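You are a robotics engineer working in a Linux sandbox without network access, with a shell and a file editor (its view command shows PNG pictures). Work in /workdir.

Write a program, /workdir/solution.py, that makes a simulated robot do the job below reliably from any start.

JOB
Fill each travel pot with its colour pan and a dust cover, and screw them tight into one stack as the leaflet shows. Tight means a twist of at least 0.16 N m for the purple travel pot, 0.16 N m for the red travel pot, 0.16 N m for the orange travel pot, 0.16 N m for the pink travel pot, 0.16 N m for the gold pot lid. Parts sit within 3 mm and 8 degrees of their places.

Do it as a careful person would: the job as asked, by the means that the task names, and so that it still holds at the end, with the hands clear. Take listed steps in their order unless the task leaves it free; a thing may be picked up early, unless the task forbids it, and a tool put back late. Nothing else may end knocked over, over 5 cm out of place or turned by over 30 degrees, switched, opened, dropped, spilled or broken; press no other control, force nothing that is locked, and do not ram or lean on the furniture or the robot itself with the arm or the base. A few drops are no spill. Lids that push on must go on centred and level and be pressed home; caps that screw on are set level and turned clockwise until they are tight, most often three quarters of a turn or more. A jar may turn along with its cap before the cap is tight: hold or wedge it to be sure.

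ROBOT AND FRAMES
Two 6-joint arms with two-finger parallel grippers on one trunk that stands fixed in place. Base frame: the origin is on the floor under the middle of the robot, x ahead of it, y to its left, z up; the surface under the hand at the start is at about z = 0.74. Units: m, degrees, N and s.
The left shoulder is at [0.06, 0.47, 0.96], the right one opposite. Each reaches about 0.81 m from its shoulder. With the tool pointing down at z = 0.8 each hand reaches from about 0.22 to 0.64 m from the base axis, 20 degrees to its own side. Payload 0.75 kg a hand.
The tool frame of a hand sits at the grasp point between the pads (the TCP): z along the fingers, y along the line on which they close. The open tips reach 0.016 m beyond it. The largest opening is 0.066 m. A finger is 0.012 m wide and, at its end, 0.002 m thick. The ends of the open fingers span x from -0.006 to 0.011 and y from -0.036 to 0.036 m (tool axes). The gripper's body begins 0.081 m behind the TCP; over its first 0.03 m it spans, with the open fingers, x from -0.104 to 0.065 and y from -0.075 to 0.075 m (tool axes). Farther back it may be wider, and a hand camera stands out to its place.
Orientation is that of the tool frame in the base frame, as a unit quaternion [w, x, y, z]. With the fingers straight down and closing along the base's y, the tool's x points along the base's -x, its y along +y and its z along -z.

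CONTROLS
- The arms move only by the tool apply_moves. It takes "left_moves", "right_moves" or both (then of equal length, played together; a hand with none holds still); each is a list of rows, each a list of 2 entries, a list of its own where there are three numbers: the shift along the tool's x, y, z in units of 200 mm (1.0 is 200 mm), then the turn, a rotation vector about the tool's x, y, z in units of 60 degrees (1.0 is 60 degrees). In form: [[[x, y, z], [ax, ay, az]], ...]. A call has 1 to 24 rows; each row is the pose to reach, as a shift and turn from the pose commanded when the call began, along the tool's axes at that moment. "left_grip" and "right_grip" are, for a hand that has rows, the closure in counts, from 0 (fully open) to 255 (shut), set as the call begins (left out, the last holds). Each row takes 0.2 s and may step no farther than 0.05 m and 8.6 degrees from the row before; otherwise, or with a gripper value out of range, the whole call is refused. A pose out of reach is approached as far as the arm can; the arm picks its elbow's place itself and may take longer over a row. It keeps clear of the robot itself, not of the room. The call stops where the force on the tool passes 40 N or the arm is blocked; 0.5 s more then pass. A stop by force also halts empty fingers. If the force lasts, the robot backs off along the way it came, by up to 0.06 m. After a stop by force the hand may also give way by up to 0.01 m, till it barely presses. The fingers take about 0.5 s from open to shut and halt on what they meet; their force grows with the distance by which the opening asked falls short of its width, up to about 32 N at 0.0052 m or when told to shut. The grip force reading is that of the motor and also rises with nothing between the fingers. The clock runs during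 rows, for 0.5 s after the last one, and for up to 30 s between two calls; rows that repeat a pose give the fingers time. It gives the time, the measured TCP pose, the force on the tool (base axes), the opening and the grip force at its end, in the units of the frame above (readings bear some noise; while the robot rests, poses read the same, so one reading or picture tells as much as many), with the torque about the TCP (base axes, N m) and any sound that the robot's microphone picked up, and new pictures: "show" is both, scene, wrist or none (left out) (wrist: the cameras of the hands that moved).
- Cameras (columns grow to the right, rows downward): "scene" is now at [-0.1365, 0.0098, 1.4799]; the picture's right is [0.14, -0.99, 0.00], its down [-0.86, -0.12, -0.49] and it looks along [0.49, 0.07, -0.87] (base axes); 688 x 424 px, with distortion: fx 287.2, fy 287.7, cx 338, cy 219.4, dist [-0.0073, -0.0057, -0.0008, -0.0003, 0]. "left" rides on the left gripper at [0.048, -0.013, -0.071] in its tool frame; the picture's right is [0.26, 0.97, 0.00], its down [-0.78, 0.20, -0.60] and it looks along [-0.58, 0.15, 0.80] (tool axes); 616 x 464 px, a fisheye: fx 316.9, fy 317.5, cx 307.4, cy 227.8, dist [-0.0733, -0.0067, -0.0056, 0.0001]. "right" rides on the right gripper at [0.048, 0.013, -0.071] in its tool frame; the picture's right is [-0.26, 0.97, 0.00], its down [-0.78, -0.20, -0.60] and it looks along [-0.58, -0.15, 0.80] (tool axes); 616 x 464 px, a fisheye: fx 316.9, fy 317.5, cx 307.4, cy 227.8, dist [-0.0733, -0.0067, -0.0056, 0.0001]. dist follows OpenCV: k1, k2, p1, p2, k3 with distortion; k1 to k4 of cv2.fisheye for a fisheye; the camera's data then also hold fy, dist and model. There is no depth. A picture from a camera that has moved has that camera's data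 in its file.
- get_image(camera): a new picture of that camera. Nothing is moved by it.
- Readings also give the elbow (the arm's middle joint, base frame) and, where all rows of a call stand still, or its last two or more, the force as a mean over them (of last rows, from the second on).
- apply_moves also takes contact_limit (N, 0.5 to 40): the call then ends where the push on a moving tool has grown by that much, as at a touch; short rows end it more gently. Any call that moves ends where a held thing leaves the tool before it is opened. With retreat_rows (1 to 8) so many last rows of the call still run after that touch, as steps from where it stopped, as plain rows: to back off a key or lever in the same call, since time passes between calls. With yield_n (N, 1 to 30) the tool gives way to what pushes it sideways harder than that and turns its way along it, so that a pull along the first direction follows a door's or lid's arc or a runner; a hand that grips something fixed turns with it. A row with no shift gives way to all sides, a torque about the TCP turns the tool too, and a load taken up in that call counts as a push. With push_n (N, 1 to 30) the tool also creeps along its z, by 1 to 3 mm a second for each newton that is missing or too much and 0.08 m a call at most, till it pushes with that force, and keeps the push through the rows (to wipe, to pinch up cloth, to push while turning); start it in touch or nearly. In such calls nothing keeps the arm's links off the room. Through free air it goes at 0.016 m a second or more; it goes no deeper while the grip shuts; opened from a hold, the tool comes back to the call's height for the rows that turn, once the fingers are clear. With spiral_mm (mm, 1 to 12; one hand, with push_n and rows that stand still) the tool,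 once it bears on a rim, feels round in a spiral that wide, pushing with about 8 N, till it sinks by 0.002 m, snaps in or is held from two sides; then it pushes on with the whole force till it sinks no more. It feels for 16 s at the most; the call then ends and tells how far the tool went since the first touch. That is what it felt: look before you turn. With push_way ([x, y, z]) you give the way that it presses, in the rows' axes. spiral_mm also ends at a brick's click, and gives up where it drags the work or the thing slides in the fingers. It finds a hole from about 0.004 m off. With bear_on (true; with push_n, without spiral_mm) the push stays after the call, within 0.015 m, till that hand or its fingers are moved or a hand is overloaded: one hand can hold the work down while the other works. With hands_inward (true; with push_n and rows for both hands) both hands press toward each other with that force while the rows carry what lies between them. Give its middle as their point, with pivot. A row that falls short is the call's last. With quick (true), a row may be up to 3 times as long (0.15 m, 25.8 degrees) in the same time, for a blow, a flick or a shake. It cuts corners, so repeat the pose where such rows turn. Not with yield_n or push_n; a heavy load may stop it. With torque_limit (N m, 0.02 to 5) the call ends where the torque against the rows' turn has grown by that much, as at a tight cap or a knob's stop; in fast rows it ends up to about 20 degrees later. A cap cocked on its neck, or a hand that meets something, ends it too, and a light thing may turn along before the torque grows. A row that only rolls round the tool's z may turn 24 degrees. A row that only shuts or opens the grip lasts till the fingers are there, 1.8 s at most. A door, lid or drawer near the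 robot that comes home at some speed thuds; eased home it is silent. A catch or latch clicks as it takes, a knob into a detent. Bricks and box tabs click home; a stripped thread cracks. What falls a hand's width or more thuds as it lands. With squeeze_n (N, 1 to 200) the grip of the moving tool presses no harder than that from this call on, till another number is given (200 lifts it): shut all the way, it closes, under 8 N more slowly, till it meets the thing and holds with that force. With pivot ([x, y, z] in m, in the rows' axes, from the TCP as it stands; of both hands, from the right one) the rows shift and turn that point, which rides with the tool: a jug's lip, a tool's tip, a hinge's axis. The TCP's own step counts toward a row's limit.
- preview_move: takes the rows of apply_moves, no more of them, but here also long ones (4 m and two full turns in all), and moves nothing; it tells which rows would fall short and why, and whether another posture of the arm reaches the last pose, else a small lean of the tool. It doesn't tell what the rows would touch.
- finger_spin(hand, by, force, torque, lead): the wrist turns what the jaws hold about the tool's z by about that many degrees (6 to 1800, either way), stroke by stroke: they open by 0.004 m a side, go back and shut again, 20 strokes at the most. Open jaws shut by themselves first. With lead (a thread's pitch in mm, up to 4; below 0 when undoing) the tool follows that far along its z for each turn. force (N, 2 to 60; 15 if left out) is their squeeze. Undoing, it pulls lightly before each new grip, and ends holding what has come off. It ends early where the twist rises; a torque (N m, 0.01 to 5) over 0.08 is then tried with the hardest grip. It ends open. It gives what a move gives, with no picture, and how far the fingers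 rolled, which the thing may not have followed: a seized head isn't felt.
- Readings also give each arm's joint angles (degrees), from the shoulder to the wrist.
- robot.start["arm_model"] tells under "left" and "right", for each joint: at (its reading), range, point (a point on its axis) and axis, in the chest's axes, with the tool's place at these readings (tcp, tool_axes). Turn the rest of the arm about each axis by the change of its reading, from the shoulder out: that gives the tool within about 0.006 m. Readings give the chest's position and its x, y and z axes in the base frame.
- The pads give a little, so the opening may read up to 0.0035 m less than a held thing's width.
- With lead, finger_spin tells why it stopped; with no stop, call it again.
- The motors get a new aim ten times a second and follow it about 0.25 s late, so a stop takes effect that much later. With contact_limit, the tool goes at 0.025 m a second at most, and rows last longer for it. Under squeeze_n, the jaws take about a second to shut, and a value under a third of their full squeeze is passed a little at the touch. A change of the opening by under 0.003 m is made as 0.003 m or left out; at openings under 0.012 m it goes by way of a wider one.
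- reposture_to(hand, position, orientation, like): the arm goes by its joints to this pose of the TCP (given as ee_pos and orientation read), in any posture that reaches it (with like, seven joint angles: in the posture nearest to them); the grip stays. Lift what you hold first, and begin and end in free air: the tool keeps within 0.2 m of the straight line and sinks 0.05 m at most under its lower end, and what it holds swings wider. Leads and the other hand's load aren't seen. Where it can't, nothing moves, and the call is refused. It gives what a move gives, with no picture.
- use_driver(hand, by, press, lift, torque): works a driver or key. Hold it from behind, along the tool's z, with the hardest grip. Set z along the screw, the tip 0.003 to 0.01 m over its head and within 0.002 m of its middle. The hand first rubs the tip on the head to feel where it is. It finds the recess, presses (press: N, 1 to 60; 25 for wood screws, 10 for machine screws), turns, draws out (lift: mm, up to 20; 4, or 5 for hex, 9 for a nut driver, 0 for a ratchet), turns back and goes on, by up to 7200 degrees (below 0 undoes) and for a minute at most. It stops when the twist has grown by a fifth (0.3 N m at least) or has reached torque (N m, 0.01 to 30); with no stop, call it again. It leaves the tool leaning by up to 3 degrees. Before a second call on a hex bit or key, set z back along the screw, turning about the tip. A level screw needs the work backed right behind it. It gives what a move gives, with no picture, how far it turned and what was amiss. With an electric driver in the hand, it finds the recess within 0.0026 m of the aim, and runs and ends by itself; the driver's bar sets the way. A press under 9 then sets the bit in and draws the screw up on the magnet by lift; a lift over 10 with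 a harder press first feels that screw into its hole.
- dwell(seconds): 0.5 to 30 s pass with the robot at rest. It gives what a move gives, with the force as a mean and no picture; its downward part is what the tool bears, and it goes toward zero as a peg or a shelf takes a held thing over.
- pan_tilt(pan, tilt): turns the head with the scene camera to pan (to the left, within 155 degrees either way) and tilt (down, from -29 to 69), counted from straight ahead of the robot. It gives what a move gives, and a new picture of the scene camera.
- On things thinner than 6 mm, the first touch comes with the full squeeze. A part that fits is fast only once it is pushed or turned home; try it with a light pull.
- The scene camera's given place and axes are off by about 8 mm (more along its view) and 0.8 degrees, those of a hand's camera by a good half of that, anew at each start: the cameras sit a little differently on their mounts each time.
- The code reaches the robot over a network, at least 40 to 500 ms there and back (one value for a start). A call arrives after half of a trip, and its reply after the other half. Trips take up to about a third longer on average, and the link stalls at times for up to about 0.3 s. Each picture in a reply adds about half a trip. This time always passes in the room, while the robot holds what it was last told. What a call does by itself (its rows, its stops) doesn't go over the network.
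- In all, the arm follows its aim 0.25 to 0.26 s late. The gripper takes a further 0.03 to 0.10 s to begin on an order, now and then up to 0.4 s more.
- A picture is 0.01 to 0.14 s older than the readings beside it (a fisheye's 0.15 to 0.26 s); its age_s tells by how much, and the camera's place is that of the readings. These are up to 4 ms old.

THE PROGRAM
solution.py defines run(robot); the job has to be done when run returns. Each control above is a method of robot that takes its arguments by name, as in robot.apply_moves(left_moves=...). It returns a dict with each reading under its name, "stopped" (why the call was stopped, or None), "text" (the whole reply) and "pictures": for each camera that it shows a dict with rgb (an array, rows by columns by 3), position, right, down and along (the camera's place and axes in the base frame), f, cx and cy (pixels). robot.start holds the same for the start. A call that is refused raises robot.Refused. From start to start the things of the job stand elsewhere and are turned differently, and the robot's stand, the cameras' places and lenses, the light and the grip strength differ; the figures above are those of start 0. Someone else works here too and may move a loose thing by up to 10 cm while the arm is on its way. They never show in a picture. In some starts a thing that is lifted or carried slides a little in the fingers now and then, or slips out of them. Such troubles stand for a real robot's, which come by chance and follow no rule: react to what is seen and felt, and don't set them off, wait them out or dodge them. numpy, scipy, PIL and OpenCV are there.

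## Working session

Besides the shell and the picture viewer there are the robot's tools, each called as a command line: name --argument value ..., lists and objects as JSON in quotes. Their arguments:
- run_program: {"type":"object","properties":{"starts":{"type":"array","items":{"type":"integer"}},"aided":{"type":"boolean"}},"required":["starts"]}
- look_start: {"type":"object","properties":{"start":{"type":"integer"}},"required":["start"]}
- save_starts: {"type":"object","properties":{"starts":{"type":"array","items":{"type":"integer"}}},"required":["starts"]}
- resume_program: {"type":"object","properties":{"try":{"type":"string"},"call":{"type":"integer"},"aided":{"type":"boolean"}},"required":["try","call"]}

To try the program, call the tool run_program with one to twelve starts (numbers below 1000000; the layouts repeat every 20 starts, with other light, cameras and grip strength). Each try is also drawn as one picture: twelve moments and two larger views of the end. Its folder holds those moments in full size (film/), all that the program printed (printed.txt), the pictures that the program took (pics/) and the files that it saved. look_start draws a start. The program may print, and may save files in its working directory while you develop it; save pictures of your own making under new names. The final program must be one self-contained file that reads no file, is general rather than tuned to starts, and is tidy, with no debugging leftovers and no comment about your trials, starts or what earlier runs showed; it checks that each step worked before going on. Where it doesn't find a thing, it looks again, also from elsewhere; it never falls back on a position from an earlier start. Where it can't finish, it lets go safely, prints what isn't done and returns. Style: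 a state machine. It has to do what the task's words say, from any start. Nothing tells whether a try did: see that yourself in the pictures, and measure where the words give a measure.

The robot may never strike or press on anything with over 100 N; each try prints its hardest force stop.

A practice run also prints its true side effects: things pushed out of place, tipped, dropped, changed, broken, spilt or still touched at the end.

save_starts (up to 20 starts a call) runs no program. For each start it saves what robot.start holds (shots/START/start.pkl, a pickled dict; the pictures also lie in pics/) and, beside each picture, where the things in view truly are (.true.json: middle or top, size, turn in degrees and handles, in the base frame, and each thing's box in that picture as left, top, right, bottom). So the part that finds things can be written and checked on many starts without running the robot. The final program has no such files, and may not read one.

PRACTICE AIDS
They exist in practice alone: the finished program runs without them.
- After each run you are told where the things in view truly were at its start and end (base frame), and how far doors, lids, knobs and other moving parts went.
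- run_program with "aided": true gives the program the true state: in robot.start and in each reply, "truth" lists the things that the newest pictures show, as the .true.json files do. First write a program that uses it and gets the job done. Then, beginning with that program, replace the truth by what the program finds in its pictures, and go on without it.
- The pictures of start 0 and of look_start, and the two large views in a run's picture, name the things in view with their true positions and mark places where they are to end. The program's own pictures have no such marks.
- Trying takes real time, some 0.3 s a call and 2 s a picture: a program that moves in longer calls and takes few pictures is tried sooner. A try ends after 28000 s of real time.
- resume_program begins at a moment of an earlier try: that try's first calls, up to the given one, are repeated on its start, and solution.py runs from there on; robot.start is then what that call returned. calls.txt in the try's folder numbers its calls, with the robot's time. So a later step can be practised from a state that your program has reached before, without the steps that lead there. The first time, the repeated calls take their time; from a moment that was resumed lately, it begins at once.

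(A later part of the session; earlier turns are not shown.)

View /workdir/view/b.png

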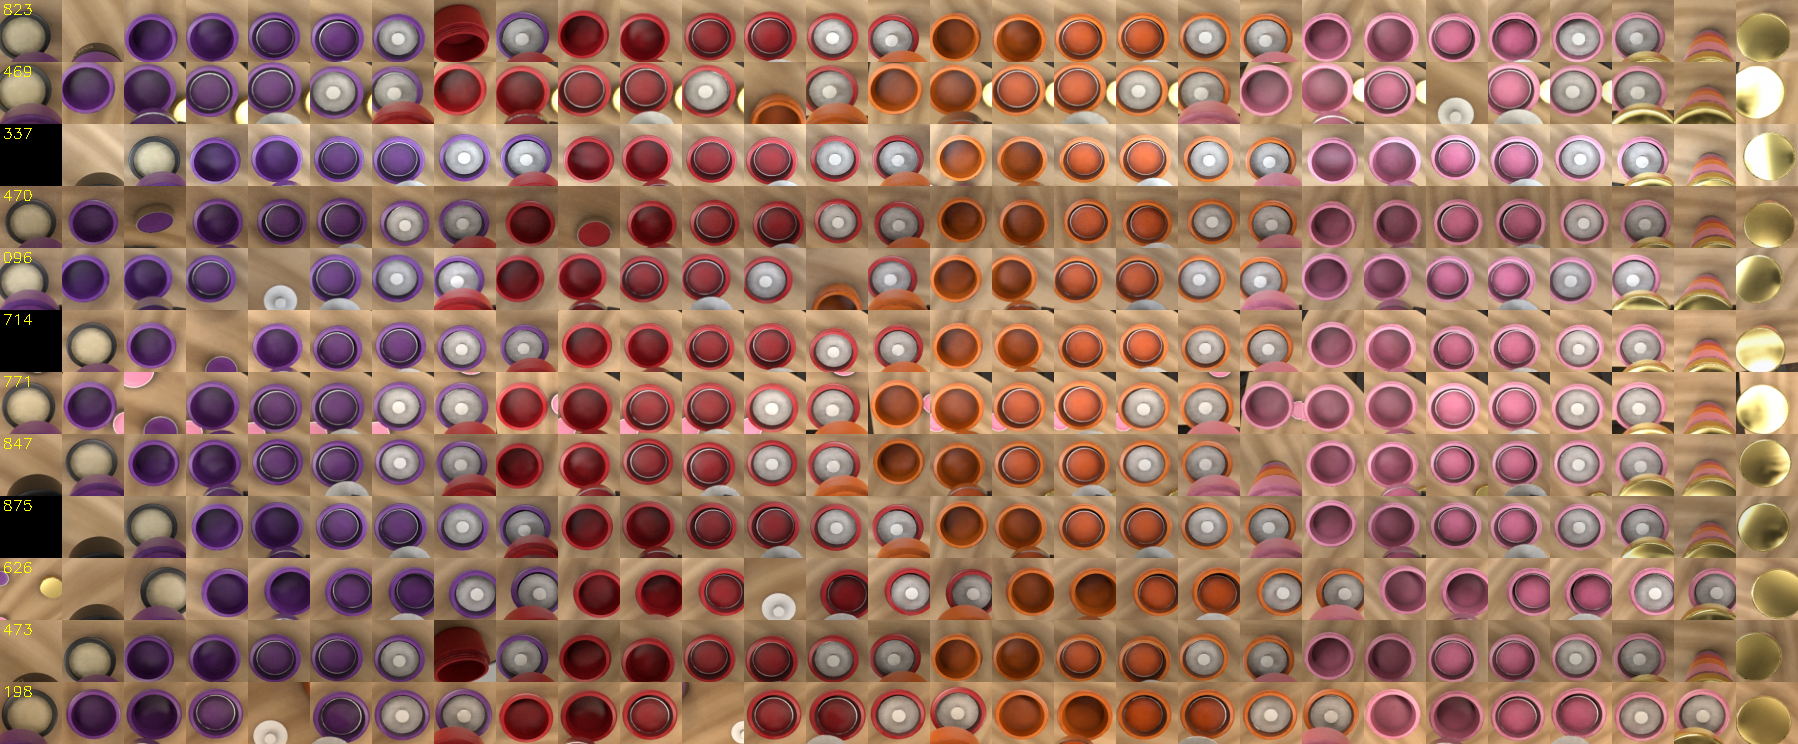

